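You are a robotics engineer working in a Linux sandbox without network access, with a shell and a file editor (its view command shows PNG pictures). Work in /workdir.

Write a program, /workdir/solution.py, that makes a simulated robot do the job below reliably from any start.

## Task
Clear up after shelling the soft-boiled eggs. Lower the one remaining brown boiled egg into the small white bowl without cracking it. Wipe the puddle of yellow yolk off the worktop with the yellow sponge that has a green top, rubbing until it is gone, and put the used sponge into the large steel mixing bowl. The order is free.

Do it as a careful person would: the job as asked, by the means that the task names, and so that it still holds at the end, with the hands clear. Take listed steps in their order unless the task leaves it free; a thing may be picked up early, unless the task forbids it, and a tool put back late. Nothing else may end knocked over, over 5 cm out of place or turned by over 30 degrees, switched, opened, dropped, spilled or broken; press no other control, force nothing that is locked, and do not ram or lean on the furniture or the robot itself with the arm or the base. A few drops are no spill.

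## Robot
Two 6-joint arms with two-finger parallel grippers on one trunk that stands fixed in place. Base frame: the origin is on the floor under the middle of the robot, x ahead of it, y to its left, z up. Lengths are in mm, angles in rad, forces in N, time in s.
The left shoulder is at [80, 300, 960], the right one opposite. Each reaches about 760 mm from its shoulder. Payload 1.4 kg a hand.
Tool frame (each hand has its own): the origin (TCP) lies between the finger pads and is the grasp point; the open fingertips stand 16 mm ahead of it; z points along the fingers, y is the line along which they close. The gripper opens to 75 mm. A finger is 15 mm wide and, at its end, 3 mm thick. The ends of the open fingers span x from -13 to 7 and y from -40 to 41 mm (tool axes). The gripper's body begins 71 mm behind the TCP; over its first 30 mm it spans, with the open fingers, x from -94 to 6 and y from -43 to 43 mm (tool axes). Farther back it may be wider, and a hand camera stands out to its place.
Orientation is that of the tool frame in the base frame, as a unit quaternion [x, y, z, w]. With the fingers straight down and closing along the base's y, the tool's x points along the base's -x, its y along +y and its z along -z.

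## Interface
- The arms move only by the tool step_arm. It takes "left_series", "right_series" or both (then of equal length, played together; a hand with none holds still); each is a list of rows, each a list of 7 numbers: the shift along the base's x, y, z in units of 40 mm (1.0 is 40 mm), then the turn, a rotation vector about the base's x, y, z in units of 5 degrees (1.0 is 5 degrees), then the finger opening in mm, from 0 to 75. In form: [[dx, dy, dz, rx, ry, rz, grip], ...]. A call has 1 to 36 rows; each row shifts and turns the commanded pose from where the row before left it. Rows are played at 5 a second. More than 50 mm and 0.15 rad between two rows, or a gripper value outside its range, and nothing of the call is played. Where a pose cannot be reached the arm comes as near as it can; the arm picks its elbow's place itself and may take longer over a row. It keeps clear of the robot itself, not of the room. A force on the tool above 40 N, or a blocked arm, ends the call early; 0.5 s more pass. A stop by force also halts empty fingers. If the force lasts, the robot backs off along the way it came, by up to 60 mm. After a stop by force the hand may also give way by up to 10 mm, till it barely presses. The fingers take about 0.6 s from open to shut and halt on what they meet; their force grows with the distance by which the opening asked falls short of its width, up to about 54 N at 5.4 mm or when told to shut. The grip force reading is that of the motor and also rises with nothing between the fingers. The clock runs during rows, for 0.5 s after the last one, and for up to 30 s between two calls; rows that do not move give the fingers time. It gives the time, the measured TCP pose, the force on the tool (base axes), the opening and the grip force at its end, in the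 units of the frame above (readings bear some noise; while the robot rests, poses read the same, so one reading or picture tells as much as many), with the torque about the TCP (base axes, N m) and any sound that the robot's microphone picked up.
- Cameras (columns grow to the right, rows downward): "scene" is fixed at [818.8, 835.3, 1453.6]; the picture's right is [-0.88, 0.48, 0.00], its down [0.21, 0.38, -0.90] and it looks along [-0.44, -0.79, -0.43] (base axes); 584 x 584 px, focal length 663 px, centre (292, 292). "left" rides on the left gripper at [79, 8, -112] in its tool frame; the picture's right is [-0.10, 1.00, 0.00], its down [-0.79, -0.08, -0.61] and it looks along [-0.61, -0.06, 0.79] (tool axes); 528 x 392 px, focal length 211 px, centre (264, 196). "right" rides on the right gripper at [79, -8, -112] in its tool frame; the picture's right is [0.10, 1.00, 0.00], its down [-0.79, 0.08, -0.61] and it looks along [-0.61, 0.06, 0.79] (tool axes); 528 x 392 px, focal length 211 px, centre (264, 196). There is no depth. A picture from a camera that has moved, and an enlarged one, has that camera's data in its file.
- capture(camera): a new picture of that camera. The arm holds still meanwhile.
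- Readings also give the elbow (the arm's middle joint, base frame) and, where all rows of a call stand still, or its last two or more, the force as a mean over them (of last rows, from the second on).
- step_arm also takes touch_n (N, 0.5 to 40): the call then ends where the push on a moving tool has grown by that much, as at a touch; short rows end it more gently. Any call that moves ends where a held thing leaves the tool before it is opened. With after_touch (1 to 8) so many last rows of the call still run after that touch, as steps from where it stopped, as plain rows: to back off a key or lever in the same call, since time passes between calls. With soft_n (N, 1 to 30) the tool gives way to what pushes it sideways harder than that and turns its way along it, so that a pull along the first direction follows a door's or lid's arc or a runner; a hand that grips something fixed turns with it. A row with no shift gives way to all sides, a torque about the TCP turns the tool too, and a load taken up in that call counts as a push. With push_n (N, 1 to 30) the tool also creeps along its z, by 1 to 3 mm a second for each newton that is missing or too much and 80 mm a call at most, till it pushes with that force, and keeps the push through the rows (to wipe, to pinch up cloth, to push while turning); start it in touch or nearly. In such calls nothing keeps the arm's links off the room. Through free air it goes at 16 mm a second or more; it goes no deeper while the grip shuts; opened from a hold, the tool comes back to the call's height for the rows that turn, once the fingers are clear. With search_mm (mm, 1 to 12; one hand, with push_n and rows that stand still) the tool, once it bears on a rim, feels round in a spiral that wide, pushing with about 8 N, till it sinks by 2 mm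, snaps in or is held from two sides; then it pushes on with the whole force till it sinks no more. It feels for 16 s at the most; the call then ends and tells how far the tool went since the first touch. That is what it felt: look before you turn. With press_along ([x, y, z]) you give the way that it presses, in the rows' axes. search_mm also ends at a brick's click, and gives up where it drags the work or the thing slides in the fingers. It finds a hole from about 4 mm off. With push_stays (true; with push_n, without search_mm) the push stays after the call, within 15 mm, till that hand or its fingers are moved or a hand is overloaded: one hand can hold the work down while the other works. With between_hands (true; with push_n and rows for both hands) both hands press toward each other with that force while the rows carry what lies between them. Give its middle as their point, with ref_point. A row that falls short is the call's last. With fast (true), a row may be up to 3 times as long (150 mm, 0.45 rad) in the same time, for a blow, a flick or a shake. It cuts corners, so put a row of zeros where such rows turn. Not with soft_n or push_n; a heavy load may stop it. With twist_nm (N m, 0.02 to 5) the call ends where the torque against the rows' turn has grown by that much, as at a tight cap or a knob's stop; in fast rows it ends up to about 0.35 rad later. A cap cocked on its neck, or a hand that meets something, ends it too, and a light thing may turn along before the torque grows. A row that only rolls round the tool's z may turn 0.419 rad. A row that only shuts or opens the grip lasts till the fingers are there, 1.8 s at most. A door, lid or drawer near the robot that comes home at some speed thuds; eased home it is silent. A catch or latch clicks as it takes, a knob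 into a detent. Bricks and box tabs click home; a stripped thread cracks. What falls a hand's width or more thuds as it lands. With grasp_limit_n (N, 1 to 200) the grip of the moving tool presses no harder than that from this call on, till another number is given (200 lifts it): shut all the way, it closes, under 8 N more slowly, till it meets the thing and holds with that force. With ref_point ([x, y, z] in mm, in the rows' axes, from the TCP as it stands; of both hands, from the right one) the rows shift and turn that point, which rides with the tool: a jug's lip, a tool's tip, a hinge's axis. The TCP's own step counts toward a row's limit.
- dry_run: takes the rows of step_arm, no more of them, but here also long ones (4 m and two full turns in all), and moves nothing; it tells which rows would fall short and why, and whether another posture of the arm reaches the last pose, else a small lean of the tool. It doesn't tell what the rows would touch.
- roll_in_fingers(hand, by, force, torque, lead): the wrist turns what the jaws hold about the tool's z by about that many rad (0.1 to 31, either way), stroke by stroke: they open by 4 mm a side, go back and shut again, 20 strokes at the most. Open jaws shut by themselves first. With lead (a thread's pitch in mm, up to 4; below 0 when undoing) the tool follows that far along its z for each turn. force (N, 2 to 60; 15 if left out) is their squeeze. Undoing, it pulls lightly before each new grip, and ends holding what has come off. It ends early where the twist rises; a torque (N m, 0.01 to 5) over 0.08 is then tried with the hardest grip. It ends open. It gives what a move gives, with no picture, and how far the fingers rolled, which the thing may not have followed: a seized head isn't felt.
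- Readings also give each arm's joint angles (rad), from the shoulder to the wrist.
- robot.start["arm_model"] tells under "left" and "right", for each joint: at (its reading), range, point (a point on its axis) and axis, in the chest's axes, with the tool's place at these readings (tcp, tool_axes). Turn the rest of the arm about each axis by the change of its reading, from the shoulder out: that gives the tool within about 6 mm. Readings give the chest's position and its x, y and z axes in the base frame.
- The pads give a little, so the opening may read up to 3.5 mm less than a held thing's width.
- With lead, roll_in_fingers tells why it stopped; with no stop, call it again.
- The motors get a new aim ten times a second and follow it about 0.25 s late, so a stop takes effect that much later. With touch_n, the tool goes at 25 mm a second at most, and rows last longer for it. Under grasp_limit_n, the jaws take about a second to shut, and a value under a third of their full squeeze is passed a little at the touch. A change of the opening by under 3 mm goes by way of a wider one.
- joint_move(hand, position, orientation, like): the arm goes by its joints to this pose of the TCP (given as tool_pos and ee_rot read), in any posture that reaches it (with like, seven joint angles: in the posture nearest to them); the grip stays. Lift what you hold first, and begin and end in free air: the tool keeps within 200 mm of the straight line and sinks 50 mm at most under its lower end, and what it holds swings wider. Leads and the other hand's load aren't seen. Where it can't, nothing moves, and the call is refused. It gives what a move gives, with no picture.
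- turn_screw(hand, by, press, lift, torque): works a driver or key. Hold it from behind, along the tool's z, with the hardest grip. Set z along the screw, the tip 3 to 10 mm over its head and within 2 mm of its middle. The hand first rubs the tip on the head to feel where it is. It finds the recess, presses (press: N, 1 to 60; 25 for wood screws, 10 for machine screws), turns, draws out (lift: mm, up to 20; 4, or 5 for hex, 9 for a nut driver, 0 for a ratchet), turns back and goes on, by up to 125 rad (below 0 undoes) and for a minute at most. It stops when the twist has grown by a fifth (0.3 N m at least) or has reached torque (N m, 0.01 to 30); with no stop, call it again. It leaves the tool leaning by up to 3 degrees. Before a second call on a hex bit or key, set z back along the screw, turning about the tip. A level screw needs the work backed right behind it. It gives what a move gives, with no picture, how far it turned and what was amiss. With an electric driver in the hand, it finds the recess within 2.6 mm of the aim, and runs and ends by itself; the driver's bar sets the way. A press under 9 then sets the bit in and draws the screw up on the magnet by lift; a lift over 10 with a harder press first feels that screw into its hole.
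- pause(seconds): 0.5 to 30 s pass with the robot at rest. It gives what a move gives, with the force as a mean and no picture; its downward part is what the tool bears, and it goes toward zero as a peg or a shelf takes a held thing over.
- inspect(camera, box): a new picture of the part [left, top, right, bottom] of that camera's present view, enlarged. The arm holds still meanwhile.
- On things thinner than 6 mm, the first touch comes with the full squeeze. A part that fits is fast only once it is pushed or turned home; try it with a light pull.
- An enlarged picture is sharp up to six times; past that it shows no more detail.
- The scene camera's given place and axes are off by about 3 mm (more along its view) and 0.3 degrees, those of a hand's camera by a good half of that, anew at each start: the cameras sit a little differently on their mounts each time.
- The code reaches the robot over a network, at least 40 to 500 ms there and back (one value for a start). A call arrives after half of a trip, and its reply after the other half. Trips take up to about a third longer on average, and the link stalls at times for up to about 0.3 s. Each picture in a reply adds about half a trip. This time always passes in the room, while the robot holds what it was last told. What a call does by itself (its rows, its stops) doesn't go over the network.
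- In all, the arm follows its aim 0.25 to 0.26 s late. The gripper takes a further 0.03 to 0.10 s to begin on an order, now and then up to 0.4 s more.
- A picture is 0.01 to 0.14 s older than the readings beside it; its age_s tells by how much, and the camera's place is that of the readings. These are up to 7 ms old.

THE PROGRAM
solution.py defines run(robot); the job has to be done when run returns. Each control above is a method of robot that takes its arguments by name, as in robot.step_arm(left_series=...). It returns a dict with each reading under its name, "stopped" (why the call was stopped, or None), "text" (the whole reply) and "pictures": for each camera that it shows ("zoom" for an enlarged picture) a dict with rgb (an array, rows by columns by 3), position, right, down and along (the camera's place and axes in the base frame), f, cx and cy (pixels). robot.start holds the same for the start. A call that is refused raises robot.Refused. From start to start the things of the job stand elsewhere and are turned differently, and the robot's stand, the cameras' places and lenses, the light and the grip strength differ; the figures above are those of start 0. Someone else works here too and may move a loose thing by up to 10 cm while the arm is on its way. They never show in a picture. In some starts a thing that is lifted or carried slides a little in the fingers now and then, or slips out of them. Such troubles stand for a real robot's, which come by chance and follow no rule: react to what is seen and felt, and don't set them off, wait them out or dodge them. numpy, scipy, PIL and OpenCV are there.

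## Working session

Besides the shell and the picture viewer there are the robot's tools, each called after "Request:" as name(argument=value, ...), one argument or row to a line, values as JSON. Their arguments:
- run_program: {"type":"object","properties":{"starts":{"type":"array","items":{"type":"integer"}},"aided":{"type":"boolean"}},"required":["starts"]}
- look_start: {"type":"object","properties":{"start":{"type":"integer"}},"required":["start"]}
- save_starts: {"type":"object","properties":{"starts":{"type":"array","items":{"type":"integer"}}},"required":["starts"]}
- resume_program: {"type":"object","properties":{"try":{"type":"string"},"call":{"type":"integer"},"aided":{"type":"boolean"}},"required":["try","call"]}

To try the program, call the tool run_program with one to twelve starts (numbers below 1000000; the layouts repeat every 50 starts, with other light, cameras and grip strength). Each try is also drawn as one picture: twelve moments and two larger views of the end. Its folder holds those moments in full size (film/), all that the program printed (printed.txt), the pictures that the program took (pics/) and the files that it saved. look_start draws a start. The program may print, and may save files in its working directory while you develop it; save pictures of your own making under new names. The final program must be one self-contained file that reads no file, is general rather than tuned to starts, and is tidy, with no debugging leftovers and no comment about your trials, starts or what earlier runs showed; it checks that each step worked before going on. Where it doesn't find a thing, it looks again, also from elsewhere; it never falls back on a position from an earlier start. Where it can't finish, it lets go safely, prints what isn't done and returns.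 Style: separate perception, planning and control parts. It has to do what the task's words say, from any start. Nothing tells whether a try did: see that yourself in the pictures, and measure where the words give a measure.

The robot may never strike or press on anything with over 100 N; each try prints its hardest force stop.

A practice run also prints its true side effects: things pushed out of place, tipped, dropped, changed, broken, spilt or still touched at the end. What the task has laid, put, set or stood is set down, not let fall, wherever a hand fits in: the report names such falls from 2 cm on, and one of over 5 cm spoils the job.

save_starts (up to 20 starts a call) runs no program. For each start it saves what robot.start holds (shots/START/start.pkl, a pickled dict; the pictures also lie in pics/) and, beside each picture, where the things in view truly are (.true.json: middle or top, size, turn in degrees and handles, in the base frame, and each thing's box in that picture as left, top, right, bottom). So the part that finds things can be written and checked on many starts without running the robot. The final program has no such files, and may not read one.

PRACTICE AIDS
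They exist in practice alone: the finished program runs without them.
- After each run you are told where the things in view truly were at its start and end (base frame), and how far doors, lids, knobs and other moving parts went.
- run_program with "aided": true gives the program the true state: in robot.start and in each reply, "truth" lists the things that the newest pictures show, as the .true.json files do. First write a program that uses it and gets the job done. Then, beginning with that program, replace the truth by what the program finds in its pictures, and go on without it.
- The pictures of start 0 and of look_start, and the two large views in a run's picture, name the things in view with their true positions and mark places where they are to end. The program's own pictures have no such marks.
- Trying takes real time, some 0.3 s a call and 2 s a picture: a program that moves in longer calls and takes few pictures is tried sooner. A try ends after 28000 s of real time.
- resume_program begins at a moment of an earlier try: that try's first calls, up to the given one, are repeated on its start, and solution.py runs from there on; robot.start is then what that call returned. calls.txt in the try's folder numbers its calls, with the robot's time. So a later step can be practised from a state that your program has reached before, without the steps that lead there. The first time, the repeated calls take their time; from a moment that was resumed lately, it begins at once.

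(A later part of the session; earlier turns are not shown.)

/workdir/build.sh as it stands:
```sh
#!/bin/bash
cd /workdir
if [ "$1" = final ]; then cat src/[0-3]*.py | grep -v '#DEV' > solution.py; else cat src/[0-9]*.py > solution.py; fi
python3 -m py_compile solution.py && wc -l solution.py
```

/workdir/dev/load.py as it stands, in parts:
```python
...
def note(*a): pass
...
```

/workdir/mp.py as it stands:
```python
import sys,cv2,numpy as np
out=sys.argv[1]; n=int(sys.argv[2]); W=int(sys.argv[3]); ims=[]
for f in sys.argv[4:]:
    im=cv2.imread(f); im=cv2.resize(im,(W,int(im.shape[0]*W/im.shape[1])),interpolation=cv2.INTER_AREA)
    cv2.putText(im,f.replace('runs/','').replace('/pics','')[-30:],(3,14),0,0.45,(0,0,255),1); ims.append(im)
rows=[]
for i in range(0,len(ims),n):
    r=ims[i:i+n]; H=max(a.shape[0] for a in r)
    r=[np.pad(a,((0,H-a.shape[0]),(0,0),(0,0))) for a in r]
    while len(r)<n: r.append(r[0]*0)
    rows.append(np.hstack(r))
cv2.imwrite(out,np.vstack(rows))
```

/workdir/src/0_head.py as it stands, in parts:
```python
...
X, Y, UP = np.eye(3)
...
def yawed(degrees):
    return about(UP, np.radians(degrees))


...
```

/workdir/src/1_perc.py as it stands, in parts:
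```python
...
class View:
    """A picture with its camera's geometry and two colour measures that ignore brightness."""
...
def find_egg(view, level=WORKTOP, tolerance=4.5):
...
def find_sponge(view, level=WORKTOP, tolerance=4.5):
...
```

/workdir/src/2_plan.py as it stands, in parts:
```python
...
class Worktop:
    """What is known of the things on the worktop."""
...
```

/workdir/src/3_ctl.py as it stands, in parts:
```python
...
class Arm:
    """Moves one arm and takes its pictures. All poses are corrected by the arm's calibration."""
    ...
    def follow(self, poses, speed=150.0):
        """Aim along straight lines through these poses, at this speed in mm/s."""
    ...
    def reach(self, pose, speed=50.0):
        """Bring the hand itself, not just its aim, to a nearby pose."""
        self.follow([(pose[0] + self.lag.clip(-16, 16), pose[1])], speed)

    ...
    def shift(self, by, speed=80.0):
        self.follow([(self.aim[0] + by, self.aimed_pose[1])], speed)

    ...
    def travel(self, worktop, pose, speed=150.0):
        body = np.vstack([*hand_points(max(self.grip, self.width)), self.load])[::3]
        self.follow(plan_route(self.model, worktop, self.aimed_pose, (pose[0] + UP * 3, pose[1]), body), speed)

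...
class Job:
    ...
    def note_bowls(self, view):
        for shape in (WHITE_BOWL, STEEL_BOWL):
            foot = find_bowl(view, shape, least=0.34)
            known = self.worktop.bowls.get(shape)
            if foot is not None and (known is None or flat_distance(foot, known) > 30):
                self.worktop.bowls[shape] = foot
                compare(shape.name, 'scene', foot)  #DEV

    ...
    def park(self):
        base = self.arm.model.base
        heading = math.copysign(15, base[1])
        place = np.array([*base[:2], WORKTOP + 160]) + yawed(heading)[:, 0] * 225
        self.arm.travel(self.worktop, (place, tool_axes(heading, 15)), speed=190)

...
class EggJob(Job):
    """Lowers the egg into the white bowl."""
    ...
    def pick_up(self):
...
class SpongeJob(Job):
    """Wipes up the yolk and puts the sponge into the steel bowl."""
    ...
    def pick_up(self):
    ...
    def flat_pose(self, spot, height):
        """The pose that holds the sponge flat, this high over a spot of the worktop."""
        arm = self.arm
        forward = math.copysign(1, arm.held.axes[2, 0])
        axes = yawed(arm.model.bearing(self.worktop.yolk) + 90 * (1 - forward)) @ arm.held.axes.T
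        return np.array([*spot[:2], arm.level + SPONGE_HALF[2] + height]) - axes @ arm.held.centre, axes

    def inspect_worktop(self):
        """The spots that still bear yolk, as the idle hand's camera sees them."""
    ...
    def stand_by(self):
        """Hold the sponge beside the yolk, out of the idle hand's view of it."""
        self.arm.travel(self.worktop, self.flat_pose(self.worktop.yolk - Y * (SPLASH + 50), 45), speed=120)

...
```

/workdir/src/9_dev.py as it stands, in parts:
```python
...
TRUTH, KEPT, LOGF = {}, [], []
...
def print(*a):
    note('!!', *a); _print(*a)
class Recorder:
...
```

View /workdir/tmp/a.png

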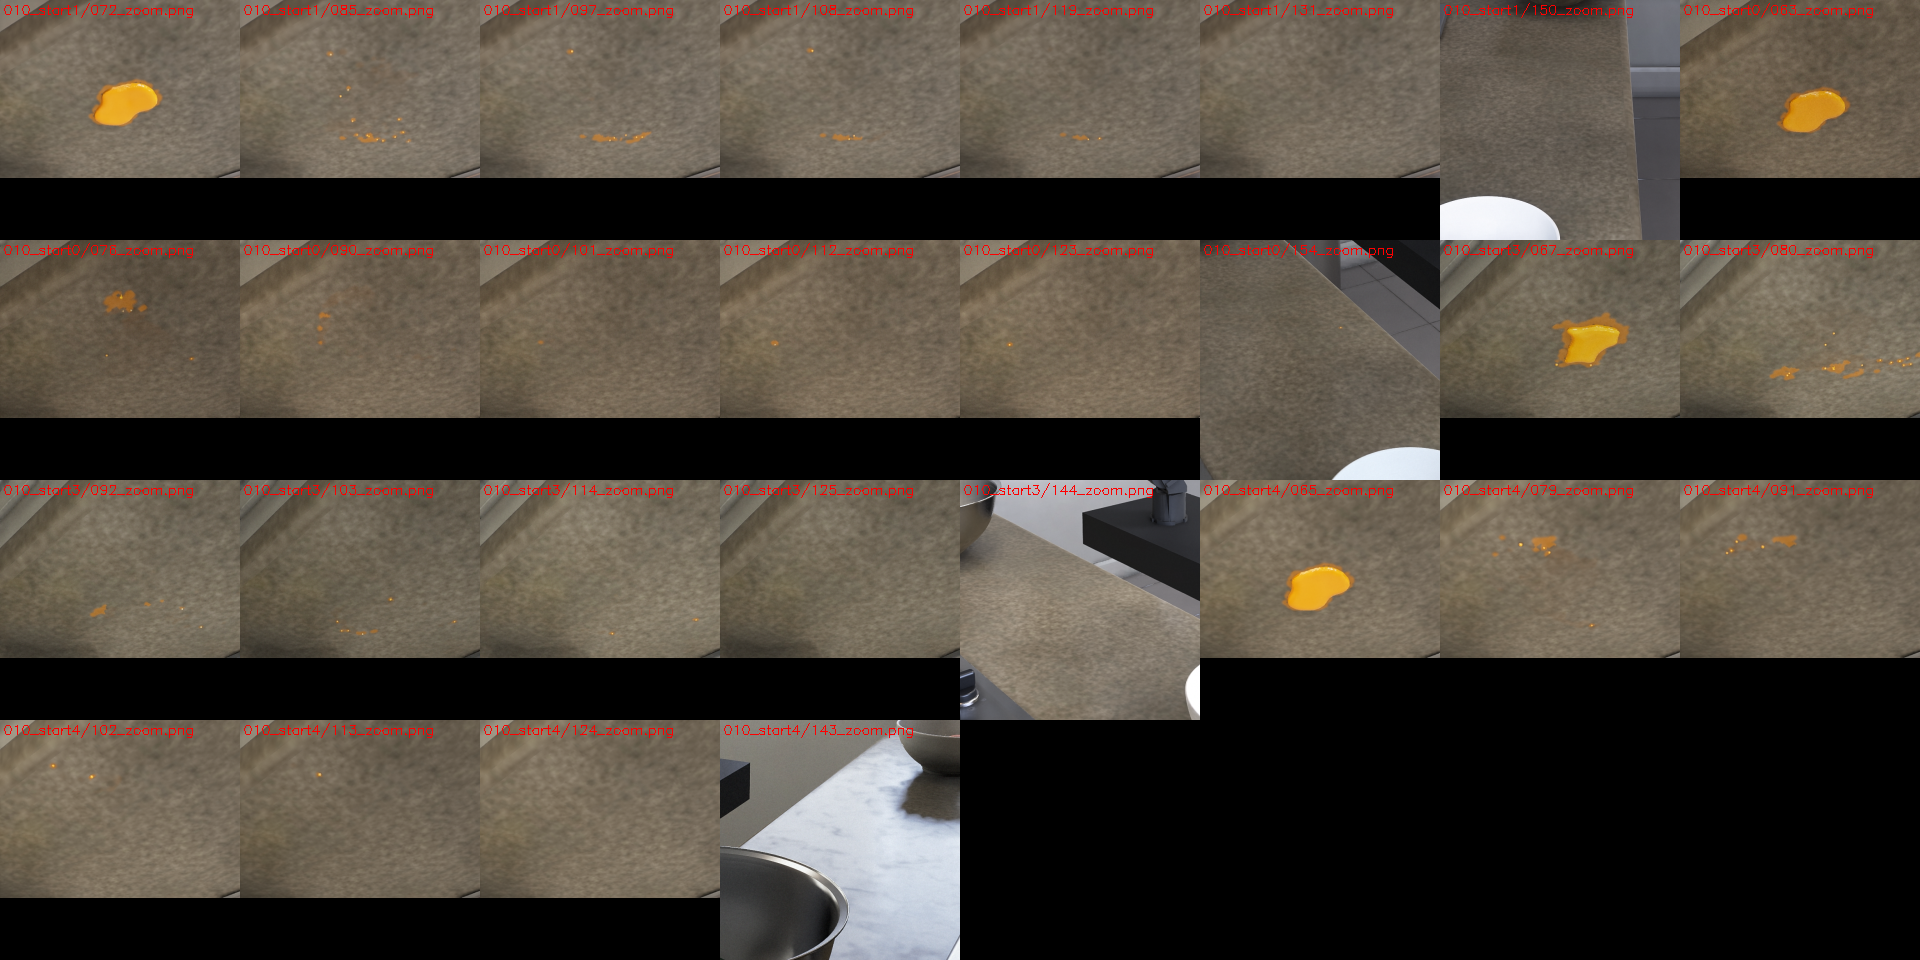

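```bash
cd /workdir && grep -nE ' r |smears' runs/010_start0/log.txt | sed -n '12,75p' | cut -c1-150; grep -n inspect runs/010_start0/calls.txt
```

```text
97:smears 2746 seen 1.00 [-20. -29.   0.] [37. 38.  0.]
98:68 r travel<rub 7 [454.   77.2 974.8] h45 t34 lag [ 1  1 -4] F14 w49.1 5.3 | [457  78 967] y45 984.0 tool [ 2 -2  8] 
99:70 r reach<rub 4 [455.6  79.5 938.3] h45 t33 lag [ 0  0 -3] F4 w49.1 5.7 | [458  80 929] y45 946.0 tool [ 3 -1  9] 
100:71 r rub<wipe 6 [456.6  80.9 920.7] h45 t34 lag [ -2  -3 -10] F10 w49.4 6.2 | [459  80 916] y45 932.0 tool [ 2 -2  4] 
101:74 r wait<rub<wipe 10 [456.5  80.9 920.8] h45 t34 lag [ -2  -3 -10] F7 w49.4 6.3 | [459  80 916] y45 932.0 tool [ 2 -2  5] 
102:82 r rub<wipe 48 [480.6  65.3 921.8] h44 t34 lag [-22  10 -11] F10 w49.4 5.3 | [481  68 916] y45 932.0 tool [1 2 6] 
103:85 r rub<wipe 48 [458.8  76.9 921.9] h44 t34 lag [  0  -1 -11] F8 w49.4 6.1 | [461  78 916] y45 932.0 tool [ 1 -1  6] 
104:86 r rub<wipe 4 [453.9  77.2 961.8] h45 t33 lag [ 1  1 -1] F14 w49.1 5.5 | [457  78 953] y45 970.0 tool [ 2 -2  9] 
105:88 r travel<stand_by 7 [444.4 -74.6 966. ] h44 t32 lag [ 0 -1  5] F5 w49.1 5.2 | [446 -73 958] y45 975.0 tool [2 0 8] 
107:smears 482 seen 1.00 [-57. -16.   0.] [54. 43.  0.]
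108:91 r travel<rub 8 [442.9 110.9 975.8] h45 t34 lag [ 0  0 -5] F1 w49.1 6.1 | [446 112 967] y45 984.0 tool [ 2 -1  9] 
109:92 r reach<rub 4 [442.3 110.7 925.9] h45 t32 lag [1 0 9] F11 w49.4 5.8 | [445 111 917] y45 933.0 tool [ 3 -2  9] 
110:93 r shift<settle 2 [443.  110.  932.4] h45 t32 lag [ 1  0 11] F3 w49.1 5.9 | [445 111 923] y45 940.0 tool [ 3 -1  9] 
111:94 r shift<settle 1 [443.4 111.  942.4] h45 t32 lag [1 0 6] F4 w49.1 6.1 | [446 112 933] y45 950.0 tool [ 3 -1  9] 
112:96 r rub<wipe 6 [444.2 112.2 922.5] h45 t33 lag [ 0 -2 -4] F8 w49.4 5.4 | [446 113 916] y45 932.0 tool [ 2 -1  6] 
113:98 r wait<rub<wipe 10 [444.1 112.2 922.4] h45 t33 lag [ 0 -2 -3] F8 w49.4 6.1 | [446 113 916] y45 932.0 tool [ 2 -1  6] 
114:106 r rub<wipe 48 [472.1  95.6 924.3] h44 t34 lag [-24  12  -5] F14 w49.4 5.6 | [474  98 917] y45 933.0 tool [2 0 8] 
115:109 r rub<wipe 48 [449.9 106.6 924.2] h44 t34 lag [-1  1 -5] F8 w49.4 6.0 | [453 107 917] y45 933.0 tool [ 2 -2  7] 
116:110 r rub<wipe 4 [444.7 109.5 972.2] h45 t33 lag [ 0  1 -3] F11 w49.1 5.5 | [448 111 964] y45 981.0 tool [ 2 -1  9] 
117:113 r travel<stand_by 8 [445.4 -75.6 966.3] h44 t32 lag [-1  0  5] F7 w49.1 6.2 | [447 -73 959] y44 975.0 tool [1 1 8] 
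119:smears 88 seen 1.00 [-54. -24.   0.] [-25.   4.   0.]
120:115 r travel<rub 7 [405.3  62.1 973. ] h45 t33 lag [ 0  1 -2] F9 w49.1 5.8 | [408  64 965] y45 982.0 tool [ 2 -1  8] 
121:116 r reach<rub 4 [406.   64.1 944.3] h45 t33 lag [-1  0 -7] F2 w49.1 5.3 | [409  65 937] y46 953.0 tool [ 2 -1  8] 
122:118 r rub<wipe 7 [408.   66.5 920. ] h45 t34 lag [ -4  -3 -13] F8 w49.4 6.5 | [411  67 916] y45 932.0 tool [ 0 -2  5] 
123:121 r wait<rub<wipe 10 [408.   66.6 919.7] h45 t34 lag [ -4  -3 -13] F6 w49.4 6.1 | [411  67 916] y45 932.0 tool [ 0 -2  4] 
124:129 r rub<wipe 48 [430.   53.  919.6] h45 t35 lag [-21   8 -13] F9 w49.4 6.2 | [431  56 916] y45 932.0 tool [0 1 5] 
125:132 r rub<wipe 48 [408.6  64.7 919.5] h45 t35 lag [  0  -3 -13] F10 w49.4 6.3 | [410  66 916] y45 932.0 tool [0 0 4] 
126:133 r rub<wipe 4 [405.1  62.7 954. ] h45 t33 lag [-1  1  3] F5 w49.1 5.6 | [409  63 946] y45 963.0 tool [ 2 -3  8] 
127:135 r travel<stand_by 7 [449.3 -73.1 966.6] h44 t33 lag [-5 -3  5] F4 w49.1 5.5 | [451 -71 960] y44 976.0 tool [1 0 7] 
129:smears 17 seen 1.00 [-39. -36.   0.] [-35. -33.   0.]
130:137 r travel<rub 6 [408.8  39.2 972.6] h45 t33 lag [-1  0 -1] F11 w49.1 5.4 | [412  40 965] y45 982.0 tool [ 2 -2  8] 
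131:138 r reach<rub 4 [408.   39.1 944.1] h45 t33 lag [-1  0 -6] F2 w49.1 5.6 | [411  40 937] y45 953.0 tool [ 2 -1  7] 
132:140 r rub<wipe 7 [410.6  41.9 920.3] h45 t34 lag [ -4  -2 -13] F4 w49.4 5.3 | [413  42 916] y45 932.0 tool [ 1 -2  5] 
133:143 r wait<rub<wipe 10 [410.4  42.  919.8] h45 t34 lag [ -4  -2 -13] F5 w49.4 6.0 | [413  42 916] y45 932.0 tool [ 1 -2  4] 
134:151 r rub<wipe 48 [433.1  28.1 919.3] h45 t34 lag [-23   9 -12] F9 w49.4 6.1 | [434  31 916] y45 932.0 tool [0 1 4] 
135:154 r rub<wipe 48 [411.9  40.  919.4] h45 t35 lag [ -1  -3 -12] F6 w49.4 6.1 | [414  41 916] y45 932.0 tool [ 0 -1  4] 
136:155 r rub<wipe 4 [407.3  38.6 951.7] h45 t32 lag [-1  1  5] F4 w49.1 5.9 | [411  40 944] y45 960.0 tool [ 1 -2  8] 
137:157 r travel<stand_by 6 [449.2 -73.9 967.2] h44 t33 lag [-5 -2  4] F3 w49.1 5.8 | [451 -72 960] y44 977.0 tool [2 0 7] 
139:smears 38 seen 1.00 [-42. -42.   0.] [-36. -36.   0.]
140:159 r travel<rub 5 [405.8  34.8 973.5] h45 t33 lag [ 0  0 -2] F10 w49.1 5.9 | [409  36 966] y45 983.0 tool [ 2 -1  8] 
141:160 r reach<rub 4 [406.   36.  943.5] h45 t33 lag [-1  0 -6] F2 w49.1 5.8 | [410  37 936] y45 953.0 tool [ 1 -2  8] 
142:162 r rub<wipe 7 [408.6  38.  919.6] h45 t34 lag [ -4  -3 -13] F4 w49.4 5.4 | [411  38 916] y45 932.0 tool [ 1 -2  4] 
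143:165 r wait<rub<wipe 10 [408.5  37.9 919.5] h45 t34 lag [ -4  -3 -13] F4 w49.4 6.2 | [411  38 916] y45 932.0 tool [ 0 -2  4] 
144:173 r rub<wipe 48 [431.2  24.1 919.3] h45 t34 lag [-22   8 -12] F8 w49.4 5.6 | [433  27 916] y45 932.0 tool [-1  1  5] 
145:176 r rub<wipe 48 [410.1  36.4 919.4] h45 t35 lag [ -1  -4 -13] F10 w49.4 5.7 | [412  37 916] y45 932.0 tool [ 0 -1  4] 
146:177 r rub<wipe 4 [405.2  34.6 950.4] h45 t32 lag [-1  0  6] F3 w49.4 5.9 | [409  36 942] y45 959.0 tool [ 1 -2  9] 
147:179 r travel<stand_by 5 [449.8 -73.8 969.1] h44 t33 lag [-5 -2  2] F6 w49.1 5.7 | [452 -71 962] y44 979.0 tool [1 1 8] 
149:smears 25 seen 1.00 [-42. -46.   0.] [-38. -41.   0.]
150:181 r travel<rub 5 [407.   30.2 974.1] h45 t33 lag [-2  1 -3] F11 w49.1 5.1 | [410  32 967] y45 983.0 tool [ 1 -1  8] 
151:182 r reach<rub 4 [405.3  32.7 942.8] h45 t33 lag [-2 -1 -6] F2 w49.1 5.3 | [409  33 936] y45 952.0 tool [ 1 -2  7] 
152:184 r rub<wipe 6 [406.8  33.5 919.8] h45 t34 lag [ -4  -4 -13] F5 w49.4 6.3 | [410  34 916] y45 932.0 tool [ 0 -2  5] 
153:186 r wait<rub<wipe 10 [406.8  33.5 919.3] h45 t34 lag [ -4  -4 -12] F4 w49.4 6.0 | [410  34 916] y45 932.0 tool [ 0 -2  4] 
154:194 r rub<wipe 48 [430.3  19.1 919.2] h45 t34 lag [-23   8 -12] F9 w49.4 6.1 | [431  22 916] y45 932.0 tool [0 2 4] 
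155:197 r rub<wipe 48 [408.7  30.9 918.9] h45 t35 lag [ -1  -4 -12] F10 w49.4 5.7 | [412  32 916] y45 932.0 tool [-1 -2  4] 
156:198 r rub<wipe 4 [404.5  29.4 950.6] h45 t32 lag [-1  0  6] F3 w49.4 5.4 | [408  30 943] y45 959.0 tool [ 2 -2  8] 
157:203 r travel<sight_bowl 18 [ 379.6 -286.1 1072.2] h2 t19 lag [-4 -2  5] F2 w49.4 5.7 | [ 381 -286 1066] y2 1090.0 tool [1 0 6] 
161:205 r travel<sight_bowl 3 [ 415.8 -329.8 1078.1] h-5 t20 lag [-1 -2 -1] F3 w49.4 5.0 | [ 417 -330 1072] y-6 1096.0 tool [1 0 6] 
166:207 r reach<set_down 4 [ 466.1 -339.2 1062.8] h-5 t22 lag [ 1 -2 -1] F8 w49.4 5.8 | [ 468 -339 1056] y-6 1080.0 tool [1 0 7] 
170:210 r reach<set_down 7 [ 480.4 -341.   977.9] h-6 t22 lag [-3 -1  1] F9 w49.4 5.7 | [ 482 -340  971] y-6 994.0 tool [1 1 7] 
171:211 r reach<set_down 4 [ 479.  -339.2  946.8] h-5 t21 lag [-2 -2  3] F7 w49.4 5.7 | [ 480 -340  940] y-6 963.0 tool [ 1 -1  7] 
172:212 r reach<set_down 4 [ 481.5 -340.9  940.6] h-5 t22 lag [-2 -2 -2] F2 w49.4 5.8 | [ 483 -340  934] y-6 957.0 tool [1 1 7] 
173:214 r shift<touch_down 5 [ 480.7 -340.6  928.6] h-5 t22 lag [-4 -2 -2] F5 w49.4 6.2 | [ 483 -340  925] y-6 949.0 tool [-1  1  4] 
174:216 r shift<touch_down 5 [ 481.2 -339.5  923.7] h-5 t23 lag [-8 -2 -9] F6 w49.4 6.6 | [ 483 -340  923] y-5 947.0 tool [-1  0  1] 
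175:217 r shift<touch_down 2 [ 481.5 -340.9  921.8] h-5 t24 lag [ -9  -1 -12] F7 w49.4 6.8 | [ 484 -340  923] y-5 947.0 tool [-3  1  0] 
53:53 66.0 s inspect
62:62 88.3 s inspect
73:73 112.7 s inspect
82:82 135.1 s inspect
91:91 157.1 s inspect
100:100 178.8 s inspect
127:127 226.1 s inspect
```

```bash
cd /workdir && cat runs/010_start0/pics/123_zoom.json; cat > solution.py <<'E'
import numpy as np
def run(robot):
    def show(r,tag=''):
        t=[(t['centre'],t['corners']) for t in r.get('truth',[]) if 'sponge' in t['name']]
        print(tag,r['clock'], r['right_tool_pos'], r['right_width'], r['right_force'], r['stopped'], t)
    def mv(d,tag,n=1):
        show(robot.step_arm(right_series=[[*(np.array(d)/40/n).tolist(),0,0,0,0]]*n),tag)
    def z(): robot.inspect(camera='left',box=[180,60,350,200])
    show(robot.start); z()
    mv((0,0,-14),'press',3); mv((0,0,0),'wait',20); z()
    mv((0,0,110),'up',6); z()
    mv((0,0,-110),'down',16)
    for i in range(3):
        mv((20,20,0),'rub',4); mv((-40,-40,0),'rub',8); mv((20,20,0),'rub',4)
    mv((0,0,110),'up',6); z()
E
```

```text
{"position": [139.2, 267.2, 1153.2], "right": [0.5694, 0.8166, 0.0949], "down": [0.1257, -0.2007, 0.9716], "along": [0.8124, -0.5412, -0.2168], "f": 1060.4, "cx": 256.5, "cy": 671.2, "age_s": 0.022}
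```

Request:
resume_program(
  try="010_start0",
  call=104,
  aided=true,
)

```text
start 0: the program ran to its end; ended at 214 s after 18 calls; force stops 0; side effects: sponge is still touched; picture: runs/011_start0/film.png
truly, at the start (base frame, mm): boiled egg middle [460.0, 237.0, 920.0], turned -70.0 degrees; cereal bowl middle [526.0, 393.0, 934.0], turned -59.0 degrees; sponge middle [472.0, -70.0, 916.0]; steel mixing bowl middle [452.0, -288.0, 950.0], turned 115.0 degrees; back left burner knob middle [669.0, 197.0, 916.0], turned to 0.0 degrees (shut 0.0, open 150.0); front left burner knob middle [669.0, 131.0, 916.0], turned to 0.0 degrees (shut 0.0, open 150.0); middle burner knob middle [669.0, 65.0, 916.0], turned to 0.0 degrees (shut 0.0, open 150.0)
truly, at the end (base frame, mm): boiled egg middle [540.0, 398.0, 928.0], turned 10.0 degrees; cereal bowl middle [526.0, 393.0, 934.0], turned -59.0 degrees; sponge middle [407.0, 32.0, 994.0]; steel mixing bowl middle [493.0, -340.0, 950.0], turned 115.0 degrees; front right burner knob middle [669.0, -1.0, 916.0], turned to 0.0 degrees (shut 0.0, open 150.0); middle burner knob middle [669.0, 65.0, 916.0], turned to 0.0 degrees (shut 0.0, open 150.0); back right burner knob middle [669.0, -67.0, 916.0], turned to 0.0 degrees (shut 0.0, open 150.0); front left burner knob middle [669.0, 131.0, 916.0], turned to 0.0 degrees (shut 0.0, open 150.0); back left burner knob middle [669.0, 197.0, 916.0], turned to 0.0 degrees (shut 0.0, open 150.0); top wide unit pan drawer middle [686.0, -35.0, 775.0], slid to 0.0 (shut 0.0, open 660.0); medium burner cap middle [800.0, -141.0, 935.0], turned -90.0 degrees; medium burner crown middle [800.0, -140.0, 926.0], turned -90.0 degrees
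truly, parts that move: back left burner knob turns from 0 (shut) to 150 (open) degrees: 0 at the start, 0 to 0 on the way, 0 at the end; front left burner knob turns from 0 (shut) to 150 (open) degrees: 0 at the start, 0 to 0 on the way, 0 at the end; middle burner knob turns from 0 (shut) to 150 (open) degrees: 0 at the start, 0 to 0 on the way, 0 at the end; front right burner knob turns from 0 (shut) to 150 (open) degrees: 0 at the start, 0 to 0 on the way, 0 at the end; back right burner knob turns from 0 (shut) to 150 (open) degrees: 0 at the start, 0 to 0 on the way, 0 at the end; top narrow unit drawer slides from 0 (shut) to 660 (open) mm: 0 at the start, 0 to 0 on the way, 0 at the end; top wide unit pan drawer slides from 0 (shut) to 660 (open) mm: 0 at the start, 0 to 0 on the way, 0 at the end; second narrow unit drawer slides from 0 (shut) to 660 (open) mm: 0 at the start, 0 to 0 on the way, 0 at the end
 917.0], [357.0, 24.0, 903.0], [400.0, -19.0, 903.0]])]
press 187.6 [407.3, 34.2, 917.4] 49.4 [1.1, 0.3, 10.0] None [([410.0, 35.0, 916.0], [[463.0, 45.0, 918.0], [420.0, 87.0, 929.0], [357.0, 24.0, 903.0], [400.0, -18.0, 903.0]])]
wait 192.1 [407.3, 34.2, 917.4] 49.4 [1.0, -0.2, 8.1] None [([410.0, 35.0, 916.0], [[463.0, 45.0, 918.0], [420.0, 87.0, 929.0], [357.0, 24.0, 903.0], [400.0, -18.0, 903.0]])]
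up 194.0 [403.8, 29.9, 998.2] 49.1 [-0.6, -1.0, -2.0] None [([407.0, 32.0, 991.0], [[460.0, 41.0, 977.0], [417.0, 84.0, 1003.0], [354.0, 23.0, 978.0], [398.0, -21.0, 978.0]])]
down 197.9 [407.4, 34.3, 917.6] 49.4 [1.3, 0.7, 10.5] None [([410.0, 35.0, 916.0], [[463.0, 44.0, 929.0], [420.0, 87.0, 929.0], [357.0, 25.0, 903.0], [400.0, -18.0, 903.0]])]
rub 199.2 [419.7, 46.4, 917.2] 49.4 [-7.7, -7.0, 9.3] None [([422.0, 46.0, 916.0], [[475.0, 56.0, 928.0], [431.0, 99.0, 928.0], [369.0, 36.0, 903.0], [412.0, -7.0, 903.0]])]
rub 201.4 [405.1, 31.5, 917.8] 49.4 [4.3, 4.1, 4.8] None [([410.0, 34.0, 916.0], [[463.0, 44.0, 905.0], [420.0, 87.0, 905.0], [357.0, 25.0, 928.0], [400.0, -18.0, 928.0]])]
rub 202.8 [408.0, 34.7, 917.2] 49.4 [-5.6, -6.2, 5.9] None [([411.0, 36.0, 916.0], [[463.0, 45.0, 919.0], [420.0, 88.0, 929.0], [358.0, 25.0, 903.0], [400.0, -17.0, 903.0]])]
rub 204.1 [418.2, 45.1, 917.3] 49.4 [-6.9, -7.9, 7.9] None [([421.0, 45.0, 916.0], [[473.0, 55.0, 928.0], [430.0, 98.0, 928.0], [368.0, 35.0, 903.0], [410.0, -8.0, 903.0]])]
rub 206.3 [404.9, 30.8, 918.0] 49.4 [4.2, 4.2, 3.4] None [([409.0, 34.0, 916.0], [[462.0, 44.0, 905.0], [419.0, 87.0, 905.0], [356.0, 24.0, 928.0], [399.0, -19.0, 928.0]])]
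rub 207.7 [407.5, 34.0, 917.4] 49.4 [-6.2, -5.9, 5.6] None [([410.0, 35.0, 916.0], [[463.0, 45.0, 919.0], [420.0, 87.0, 929.0], [358.0, 25.0, 903.0], [400.0, -18.0, 903.0]])]
rub 209.1 [418.1, 45.0, 917.5] 49.4 [-6.0, -5.9, 5.9] None [([421.0, 45.0, 916.0], [[473.0, 54.0, 928.0], [430.0, 97.0, 928.0], [368.0, 35.0, 903.0], [410.0, -8.0, 903.0]])]
rub 211.2 [405.9, 31.4, 918.0] 49.4 [5.2, 5.1, 3.9] None [([410.0, 35.0, 916.0], [[463.0, 44.0, 905.0], [420.0, 87.0, 905.0], [357.0, 25.0, 928.0], [400.0, -18.0, 928.0]])]
rub 212.6 [407.9, 34.8, 917.2] 49.4 [-6.2, -6.3, 5.6] None [([411.0, 36.0, 916.0], [[463.0, 45.0, 919.0], [420.0, 88.0, 929.0], [358.0, 25.0, 903.0], [401.0, -17.0, 903.0]])]
up 214.4 [404.2, 30.1, 1001.7] 49.1 [-5.0, -5.2, -3.7] None [([407.0, 32.0, 994.0], [[460.0, 41.0, 981.0], [416.0, 84.0, 981.0], [354.0, 23.0, 982.0], [398.0, -21.0, 982.0]])]
```

```bash
cd /workdir && python3 mp.py tmp/a.png 4 480 runs/011_start0/pics/*zoom.png; ls runs/011_start0/pics/
```

```text
130_zoom.json
130_zoom.png
134_zoom.json
134_zoom.png
136_zoom.json
136_zoom.png
150_zoom.json
150_zoom.png
```

View /workdir/tmp/a.png

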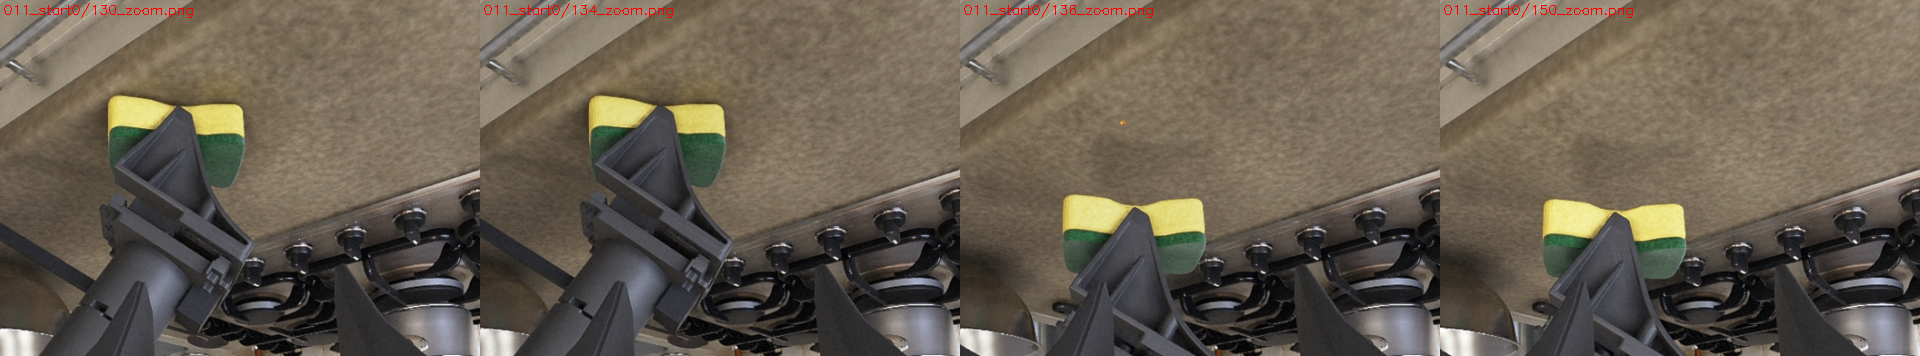

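```bash
cd /workdir && cat > dev/x_wipe.py <<'E'

def run(robot):
    global SPONGE_GRIP_HEIGHT
    import os
    robot = Recorder(robot)
    note(os.getcwd())
    ex=int(TRUTH['boiled egg']['centre'][1])
    SPONGE_GRIP_HEIGHT,push={237:(14,14),137:(14,26),187:(18,20)}[ex]
    worktop = Worktop()
    egg_job = EggJob(robot, Arm(robot, "left"), worktop)
    job = SpongeJob(robot, Arm(robot, "right"), worktop, idle=egg_job.arm)
    view = View(robot.start["pictures"]["scene"])
    egg_job.note_bowls(view)
    worktop.egg, worktop.sponge = find_egg(view), find_sponge(view)
    for j in (egg_job, job):
        j.arm.shift(-X * np.clip(j.arm.place[0] - 275, 0, 70), speed=150)
        j.park()
    job.pick_up(); arm=job.arm
    job.stand_by(); spots=job.inspect_worktop()
    spot=worktop.yolk
    for r,n in ((0,1),(14,2),(14,4),(22,4),(30,4),(38,4),(46,4)):
        arm.travel(worktop, job.flat_pose(spot, 40), speed=120)
        arm.reach(job.flat_pose(spot, -3),speed=35)
        place,axes=job.flat_pose(spot,0); place[2]=arm.place[2]-push-2
        arm.follow([(place,axes)],speed=30)
        a=np.arange(0,n*360+1,45)
        arm.follow([(place+o,axes) for o in yawed(a)[:,:,0]*r],speed=190)
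        arm.follow([(arm.place+UP*3,axes),(arm.place+UP*50,axes)],speed=90)
        job.stand_by(); spots=job.inspect_worktop()
E
./build.sh; cat dev/x_wipe.py >> solution.py
```

```text
1326 solution.py
```

Request:
run_program(
  starts=[0,3,4],
  aided=true,
)

```text
start 0: the program ran to its end; ended at 132 s after 72 calls; force stops 0; side effects: sponge is still touched; picture: runs/012_start0/film.png
truly, at the start (base frame, mm): boiled egg middle [460.0, 237.0, 920.0], turned -70.0 degrees; cereal bowl middle [526.0, 393.0, 934.0], turned -59.0 degrees; sponge middle [472.0, -70.0, 916.0]; steel mixing bowl middle [452.0, -288.0, 950.0], turned 115.0 degrees; back left burner knob middle [669.0, 197.0, 916.0], turned to 0.0 degrees (shut 0.0, open 150.0); front left burner knob middle [669.0, 131.0, 916.0], turned to 0.0 degrees (shut 0.0, open 150.0); middle burner knob middle [669.0, 65.0, 916.0], turned to 0.0 degrees (shut 0.0, open 150.0)
truly, at the end (base frame, mm): boiled egg middle [460.0, 237.0, 920.0], turned -70.0 degrees; cereal bowl middle [526.0, 393.0, 934.0], turned -59.0 degrees; sponge middle [448.0, -70.0, 960.0]; steel mixing bowl middle [452.0, -288.0, 950.0], turned 115.0 degrees; back right burner knob middle [669.0, -67.0, 916.0], turned to 0.0 degrees (shut 0.0, open 150.0); front right burner knob middle [669.0, -1.0, 916.0], turned to 0.0 degrees (shut 0.0, open 150.0); middle burner knob middle [669.0, 65.0, 916.0], turned to 0.0 degrees (shut 0.0, open 150.0); front left burner knob middle [669.0, 131.0, 916.0], turned to 0.0 degrees (shut 0.0, open 150.0); top wide unit pan drawer middle [686.0, -35.0, 775.0], slid to 0.0 (shut 0.0, open 660.0); back left burner knob middle [669.0, 197.0, 916.0], turned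 to 0.0 degrees (shut 0.0, open 150.0); medium burner cap middle [800.0, -141.0, 935.0], turned -90.0 degrees; medium burner crown middle [800.0, -140.0, 926.0], turned -90.0 degrees
truly, parts that move: back left burner knob turns from 0 (shut) to 150 (open) degrees: 0 at the start, 0 to 0 on the way, 0 at the end; front left burner knob turns from 0 (shut) to 150 (open) degrees: 0 at the start, 0 to 0 on the way, 0 at the end; middle burner knob turns from 0 (shut) to 150 (open) degrees: 0 at the start, 0 to 0 on the way, 0 at the end; front right burner knob turns from 0 (shut) to 150 (open) degrees: 0 at the start, 0 to 0 on the way, 0 at the end; back right burner knob turns from 0 (shut) to 150 (open) degrees: 0 at the start, 0 to 0 on the way, 0 at the end; top wide unit pan drawer slides from 0 (shut) to 660 (open) mm: 0 at the start, 0 to 0 on the way, 0 at the end; middle wide unit pan drawer slides from 0 (shut) to 660 (open) mm: 0 at the start, 0 to 0 on the way, 0 at the end

start 3: the program ran to its end; ended at 152 s after 73 calls; force stops 0; side effects: sponge is still touched; picture: runs/012_start3/film.png
truly, at the start (base frame, mm): boiled egg middle [460.0, 137.0, 920.0], turned -70.0 degrees; cereal bowl middle [497.0, 347.0, 934.0], turned 81.0 degrees; sponge middle [414.0, -122.0, 916.0]; steel mixing bowl middle [520.0, -311.0, 950.0], turned 7.0 degrees; back right burner knob middle [669.0, -167.0, 916.0], turned to 0.0 degrees (shut 0.0, open 150.0); back left burner knob middle [669.0, 97.0, 916.0], turned to 0.0 degrees (shut 0.0, open 150.0); front right burner knob middle [669.0, -101.0, 916.0], turned to 0.0 degrees (shut 0.0, open 150.0); top narrow unit drawer middle [690.0, 425.0, 778.0], slid to 0.0 (shut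 0.0, open 660.0); top wide unit pan drawer middle [686.0, -135.0, 775.0], slid to 0.0 (shut 0.0, open 660.0)
truly, at the end (base frame, mm): boiled egg middle [460.0, 137.0, 920.0], turned -70.0 degrees; cereal bowl middle [497.0, 347.0, 934.0], turned 81.0 degrees; sponge middle [452.0, -182.0, 960.0]; steel mixing bowl middle [520.0, -311.0, 950.0], turned 7.0 degrees; back right burner knob middle [669.0, -167.0, 916.0], turned to 0.0 degrees (shut 0.0, open 150.0); front right burner knob middle [669.0, -101.0, 916.0], turned to 0.0 degrees (shut 0.0, open 150.0); middle burner knob middle [669.0, -35.0, 916.0], turned to 0.0 degrees (shut 0.0, open 150.0); front left burner knob middle [669.0, 31.0, 916.0], turned to 0.0 degrees (shut 0.0, open 150.0); top wide unit pan drawer middle [686.0, -135.0, 775.0], slid to 0.0 (shut 0.0, open 660.0); medium burner cap middle [800.0, -241.0, 935.0], turned -90.0 degrees; medium burner crown middle [800.0, -240.0, 926.0], turned -90.0 degrees; back left burner knob middle [669.0, 97.0, 916.0], turned to 0.0 degrees (shut 0.0, open 150.0); slotted spoon middle [820.0, -440.0, 912.0], turned 0.0 degrees
truly, parts that move: back right burner knob turns from 0 (shut) to 150 (open) degrees: 0 at the start, 0 to 0 on the way, 0 at the end; back left burner knob turns from 0 (shut) to 150 (open) degrees: 0 at the start, 0 to 0 on the way, 0 at the end; front right burner knob turns from 0 (shut) to 150 (open) degrees: 0 at the start, 0 to 0 on the way, 0 at the end; top narrow unit drawer slides from 0 (shut) to 660 (open) mm: 0 at the start, 0 to 0 on the way, 0 at the end; top wide unit pan drawer slides from 0 (shut) to 660 (open) mm: 0 at the start, 0 to 0 on the way, 0 at the end; middle burner knob turns from 0 (shut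) to 150 (open) degrees: 0 at the start, 0 to 0 on the way, 0 at the end; front left burner knob turns from 0 (shut) to 150 (open) degrees: 0 at the start, 0 to 0 on the way, 0 at the end

start 4: the program ran to its end; ended at 136 s after 76 calls; force stops 0; side effects: sponge is still touched; picture: runs/012_start4/film.png
truly, at the start (base frame, mm): boiled egg middle [460.0, 187.0, 920.0], turned -70.0 degrees; cereal bowl middle [495.0, 392.0, 934.0], turned -72.0 degrees; sponge middle [543.0, -72.0, 916.0]; steel mixing bowl middle [482.0, -379.0, 950.0], turned 68.0 degrees; back right burner knob middle [669.0, -117.0, 916.0], turned to 0.0 degrees (shut 0.0, open 150.0); back left burner knob middle [669.0, 147.0, 916.0], turned to 0.0 degrees (shut 0.0, open 150.0); front right burner knob middle [669.0, -51.0, 916.0], turned to 0.0 degrees (shut 0.0, open 150.0); front left burner knob middle [669.0, 81.0, 916.0], turned to 0.0 degrees (shut 0.0, open 150.0); top wide unit pan drawer middle [686.0, -85.0, 775.0], slid to 0.0 (shut 0.0, open 660.0); top narrow unit drawer middle [690.0, 475.0, 778.0], slid to 0.0 (shut 0.0, open 660.0)
truly, at the end (base frame, mm): boiled egg middle [460.0, 187.0, 920.0], turned -70.0 degrees; cereal bowl middle [495.0, 392.0, 934.0], turned -72.0 degrees; sponge middle [455.0, -125.0, 960.0]; steel mixing bowl middle [482.0, -379.0, 950.0], turned 68.0 degrees; back right burner knob middle [669.0, -117.0, 916.0], turned to 0.0 degrees (shut 0.0, open 150.0); front right burner knob middle [669.0, -51.0, 916.0], turned to 0.0 degrees (shut 0.0, open 150.0); middle burner knob middle [669.0, 15.0, 916.0], turned to 0.0 degrees (shut 0.0, open 150.0); front left burner knob middle [669.0, 81.0,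 916.0], turned to 0.0 degrees (shut 0.0, open 150.0); top wide unit pan drawer middle [686.0, -85.0, 775.0], slid to 0.0 (shut 0.0, open 660.0); back left burner knob middle [669.0, 147.0, 916.0], turned to 0.0 degrees (shut 0.0, open 150.0); medium burner cap middle [800.0, -191.0, 935.0], turned -90.0 degrees; medium burner crown middle [800.0, -190.0, 926.0], turned -90.0 degrees; slotted spoon middle [820.0, -390.0, 912.0], turned 0.0 degrees
truly, parts that move: back right burner knob turns from 0 (shut) to 150 (open) degrees: 0 at the start, 0 to 0 on the way, 0 at the end; back left burner knob turns from 0 (shut) to 150 (open) degrees: 0 at the start, 0 to 0 on the way, 0 at the end; front right burner knob turns from 0 (shut) to 150 (open) degrees: 0 at the start, 0 to 0 on the way, 0 at the end; front left burner knob turns from 0 (shut) to 150 (open) degrees: 0 at the start, 0 to 0 on the way, 0 at the end; top wide unit pan drawer slides from 0 (shut) to 660 (open) mm: 0 at the start, 0 to 0 on the way, 0 at the end; top narrow unit drawer slides from 0 (shut) to 660 (open) mm: 0 at the start, 0 to 0 on the way, 0 at the end; middle burner knob turns from 0 (shut) to 150 (open) degrees: 0 at the start, 0 to 0 on the way, 0 at the end
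```

```bash
cd /workdir && python3 mp.py tmp/a.png 8 240 runs/012_start{0,3,4}/pics/*zoom.png; head -1 runs/012_start0/log.txt; for s in 0 3 4; do grep -E 'close<pick|smears| r run<<module> (17|33) ' runs/012_start$s/log.txt | cut -c1-150; done
```

```text
/workdir/runs/012_start0
22 r wait<close<pick_up 2 [472.  -65.8 930.4] h23 t35 lag [ 0 -1 -2] F1 w44.7 5.1 | [472 -66 917] y23 933.0 tool [ 8  0 11] 
23 r wait<close<pick_up 2 [472.  -65.8 930.5] h23 t35 lag [ 0 -1 -2] F1 w44.7 5.3 | [472 -66 917] y23 933.0 tool [ 8  0 11] 
smears 2765 seen 1.00 [-20. -34.   0.] [37. 33.  0.]
smears 1577 seen 1.00 [-21. -38.   0.] [48. 41.  0.]
47 r run<<module> 17 [458.4  82.1 931.5] h45 t37 lag [  2  -2 -13] F7 w42.1 6.0 | [458  83 917] y45 933.0 tool [ 8  1 12] 
smears 1322 seen 1.00 [-23. -55.   0.] [58. 48.  0.]
64 r run<<module> 33 [458.7  81.2 931.6] h45 t37 lag [  2  -1 -14] F11 w42.1 6.3 | [459  83 917] y45 934.0 tool [ 8  1 13] 
smears 1845 seen 1.00 [-30. -65.   0.] [67. 54.  0.]
80 r run<<module> 33 [468.   80.6 931.7] h45 t37 lag [  1  -1 -14] F11 w42.1 5.5 | [469  81 917] y45 934.0 tool [ 8 -1 12] 
smears 2394 seen 1.00 [-41. -70.   0.] [82. 60.  0.]
96 r run<<module> 33 [477.   79.1 931.9] h45 t37 lag [  0   1 -14] F13 w42.1 5.8 | [479  79 917] y45 934.0 tool [ 8 -2 13] 
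smears 2219 seen 1.00 [-46. -70.   0.] [85. 65.  0.]
112 r run<<module> 33 [485.8  77.8 931.5] h45 t37 lag [ -1   2 -14] F12 w42.1 6.4 | [489  78 917] y45 934.0 tool [ 7 -2 13] 
smears 2002 seen 1.00 [-63. -70.   0.] [85. 67.  0.]
smears 1651 seen 1.00 [-78. -78.   0.] [85. 83.  0.]
26 r wait<close<pick_up 2 [ 411.9 -126.9  928.7] h6 t28 lag [-1 -1 -3] F2 w41.2 5.4 | [ 415 -122  917] y6 934.0 tool [ 2  5 12] 
27 r wait<close<pick_up 2 [ 411.9 -126.9  928.7] h6 t28 lag [-1 -1 -3] F2 w41.2 5.3 | [ 415 -122  917] y6 934.0 tool [ 2  5 12] 
smears 2602 seen 1.00 [-19. -12.   0.] [36. 53.  0.]
smears 1269 seen 1.00 [-22. -27.   0.] [33. 60.  0.]
56 r run<<module> 17 [456.5 -28.8 923.6] h35 t32 lag [  0  -5 -21] F9 w38.4 6.8 | [459 -19 916] y35 933.0 tool [-3  6 11] 
smears 1031 seen 1.00 [-11. -35.   0.] [41. 72.  0.]
74 r run<<module> 33 [458.2 -29.  923.7] h35 t32 lag [ -2  -4 -20] F10 w38.4 7.2 | [461 -19 916] y35 933.0 tool [-3  6 11] 
smears 1116 seen 0.99 [-11. -36.   0.] [41. 73.  0.]
93 r run<<module> 33 [465.  -30.5 924. ] h35 t31 lag [ -1  -3 -21] F9 w38.4 7.1 | [467 -21 916] y36 933.0 tool [-2  6 11] 
smears 1647 seen 0.99 [-32. -35.   0.] [65. 73.  0.]
111 r run<<module> 33 [472.7 -31.  923.6] h35 t31 lag [ -1  -2 -20] F12 w38.4 6.7 | [476 -23 916] y35 933.0 tool [-2  5 10] 
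smears 1437 seen 0.99 [-37. -35.   0.] [93. 73.  0.]
129 r run<<module> 33 [482.5 -34.8 923.7] h35 t31 lag [ -2   1 -20] F10 w38.4 6.5 | [487 -28 916] y35 933.0 tool [-2  3 11] 
smears 804 seen 0.99 [-53. -33.   0.] [95. 72.  0.]
smears 598 seen 0.99 [-52. -44.   0.] [86. 17.  0.]
25 r wait<close<pick_up 2 [548.8 -73.5 931.8] h-0 t30 lag [ 0 -2 -3] F5 w40.6 6.1 | [544 -74 917] y-1 932.0 tool [12 -1 10] 
26 r wait<close<pick_up 2 [549.4 -74.3 932.1] h-0 t30 lag [-1 -2 -3] F3 w39.7 6.0 | [544 -74 917] y-1 933.0 tool [12  0 10] 
smears 2837 seen 1.00 [-34. -41.   0.] [24. 28.  0.]
smears 1739 seen 1.00 [-40. -45.   0.] [25. 36.  0.]
50 r run<<module> 17 [469.3  28.1 932.8] h40 t34 lag [  1  -2 -17] F8 w36.8 6.4 | [464  27 917] y40 933.0 tool [13  2 11] 
smears 873 seen 1.00 [-39. -30.   0.] [33. 45.  0.]
67 r run<<module> 33 [470.7  27.7 932.3] h40 t34 lag [  0  -2 -18] F9 w36.8 6.6 | [466  27 917] y39 933.0 tool [12  2 10] 
smears 630 seen 1.00 [-39. -28.   0.] [22. 46.  0.]
83 r run<<module> 33 [478.2  27.8 931.6] h40 t34 lag [  0  -2 -20] F10 w36.8 6.7 | [474  27 917] y40 933.0 tool [11  2 10] 
smears 485 seen 1.00 [-38. -29.   0.] [ 9. 45.  0.]
99 r run<<module> 33 [487.5  25.6 932.3] h40 t33 lag [ -1   0 -18] F12 w36.8 6.6 | [484  23 917] y39 933.0 tool [12  0 10] 
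smears 248 seen 1.00 [-63. -17.   0.] [-1. 46.  0.]
116 r run<<module> 33 [495.9  24.5 931.8] h40 t33 lag [ -2   1 -19] F11 w36.8 7.0 | [494  22 917] y40 933.0 tool [11 -1 11] 
smears 23 seen 1.00 [-61. -27.   0.] [-57. -22.   0.]
smears 0 seen 1.00
```

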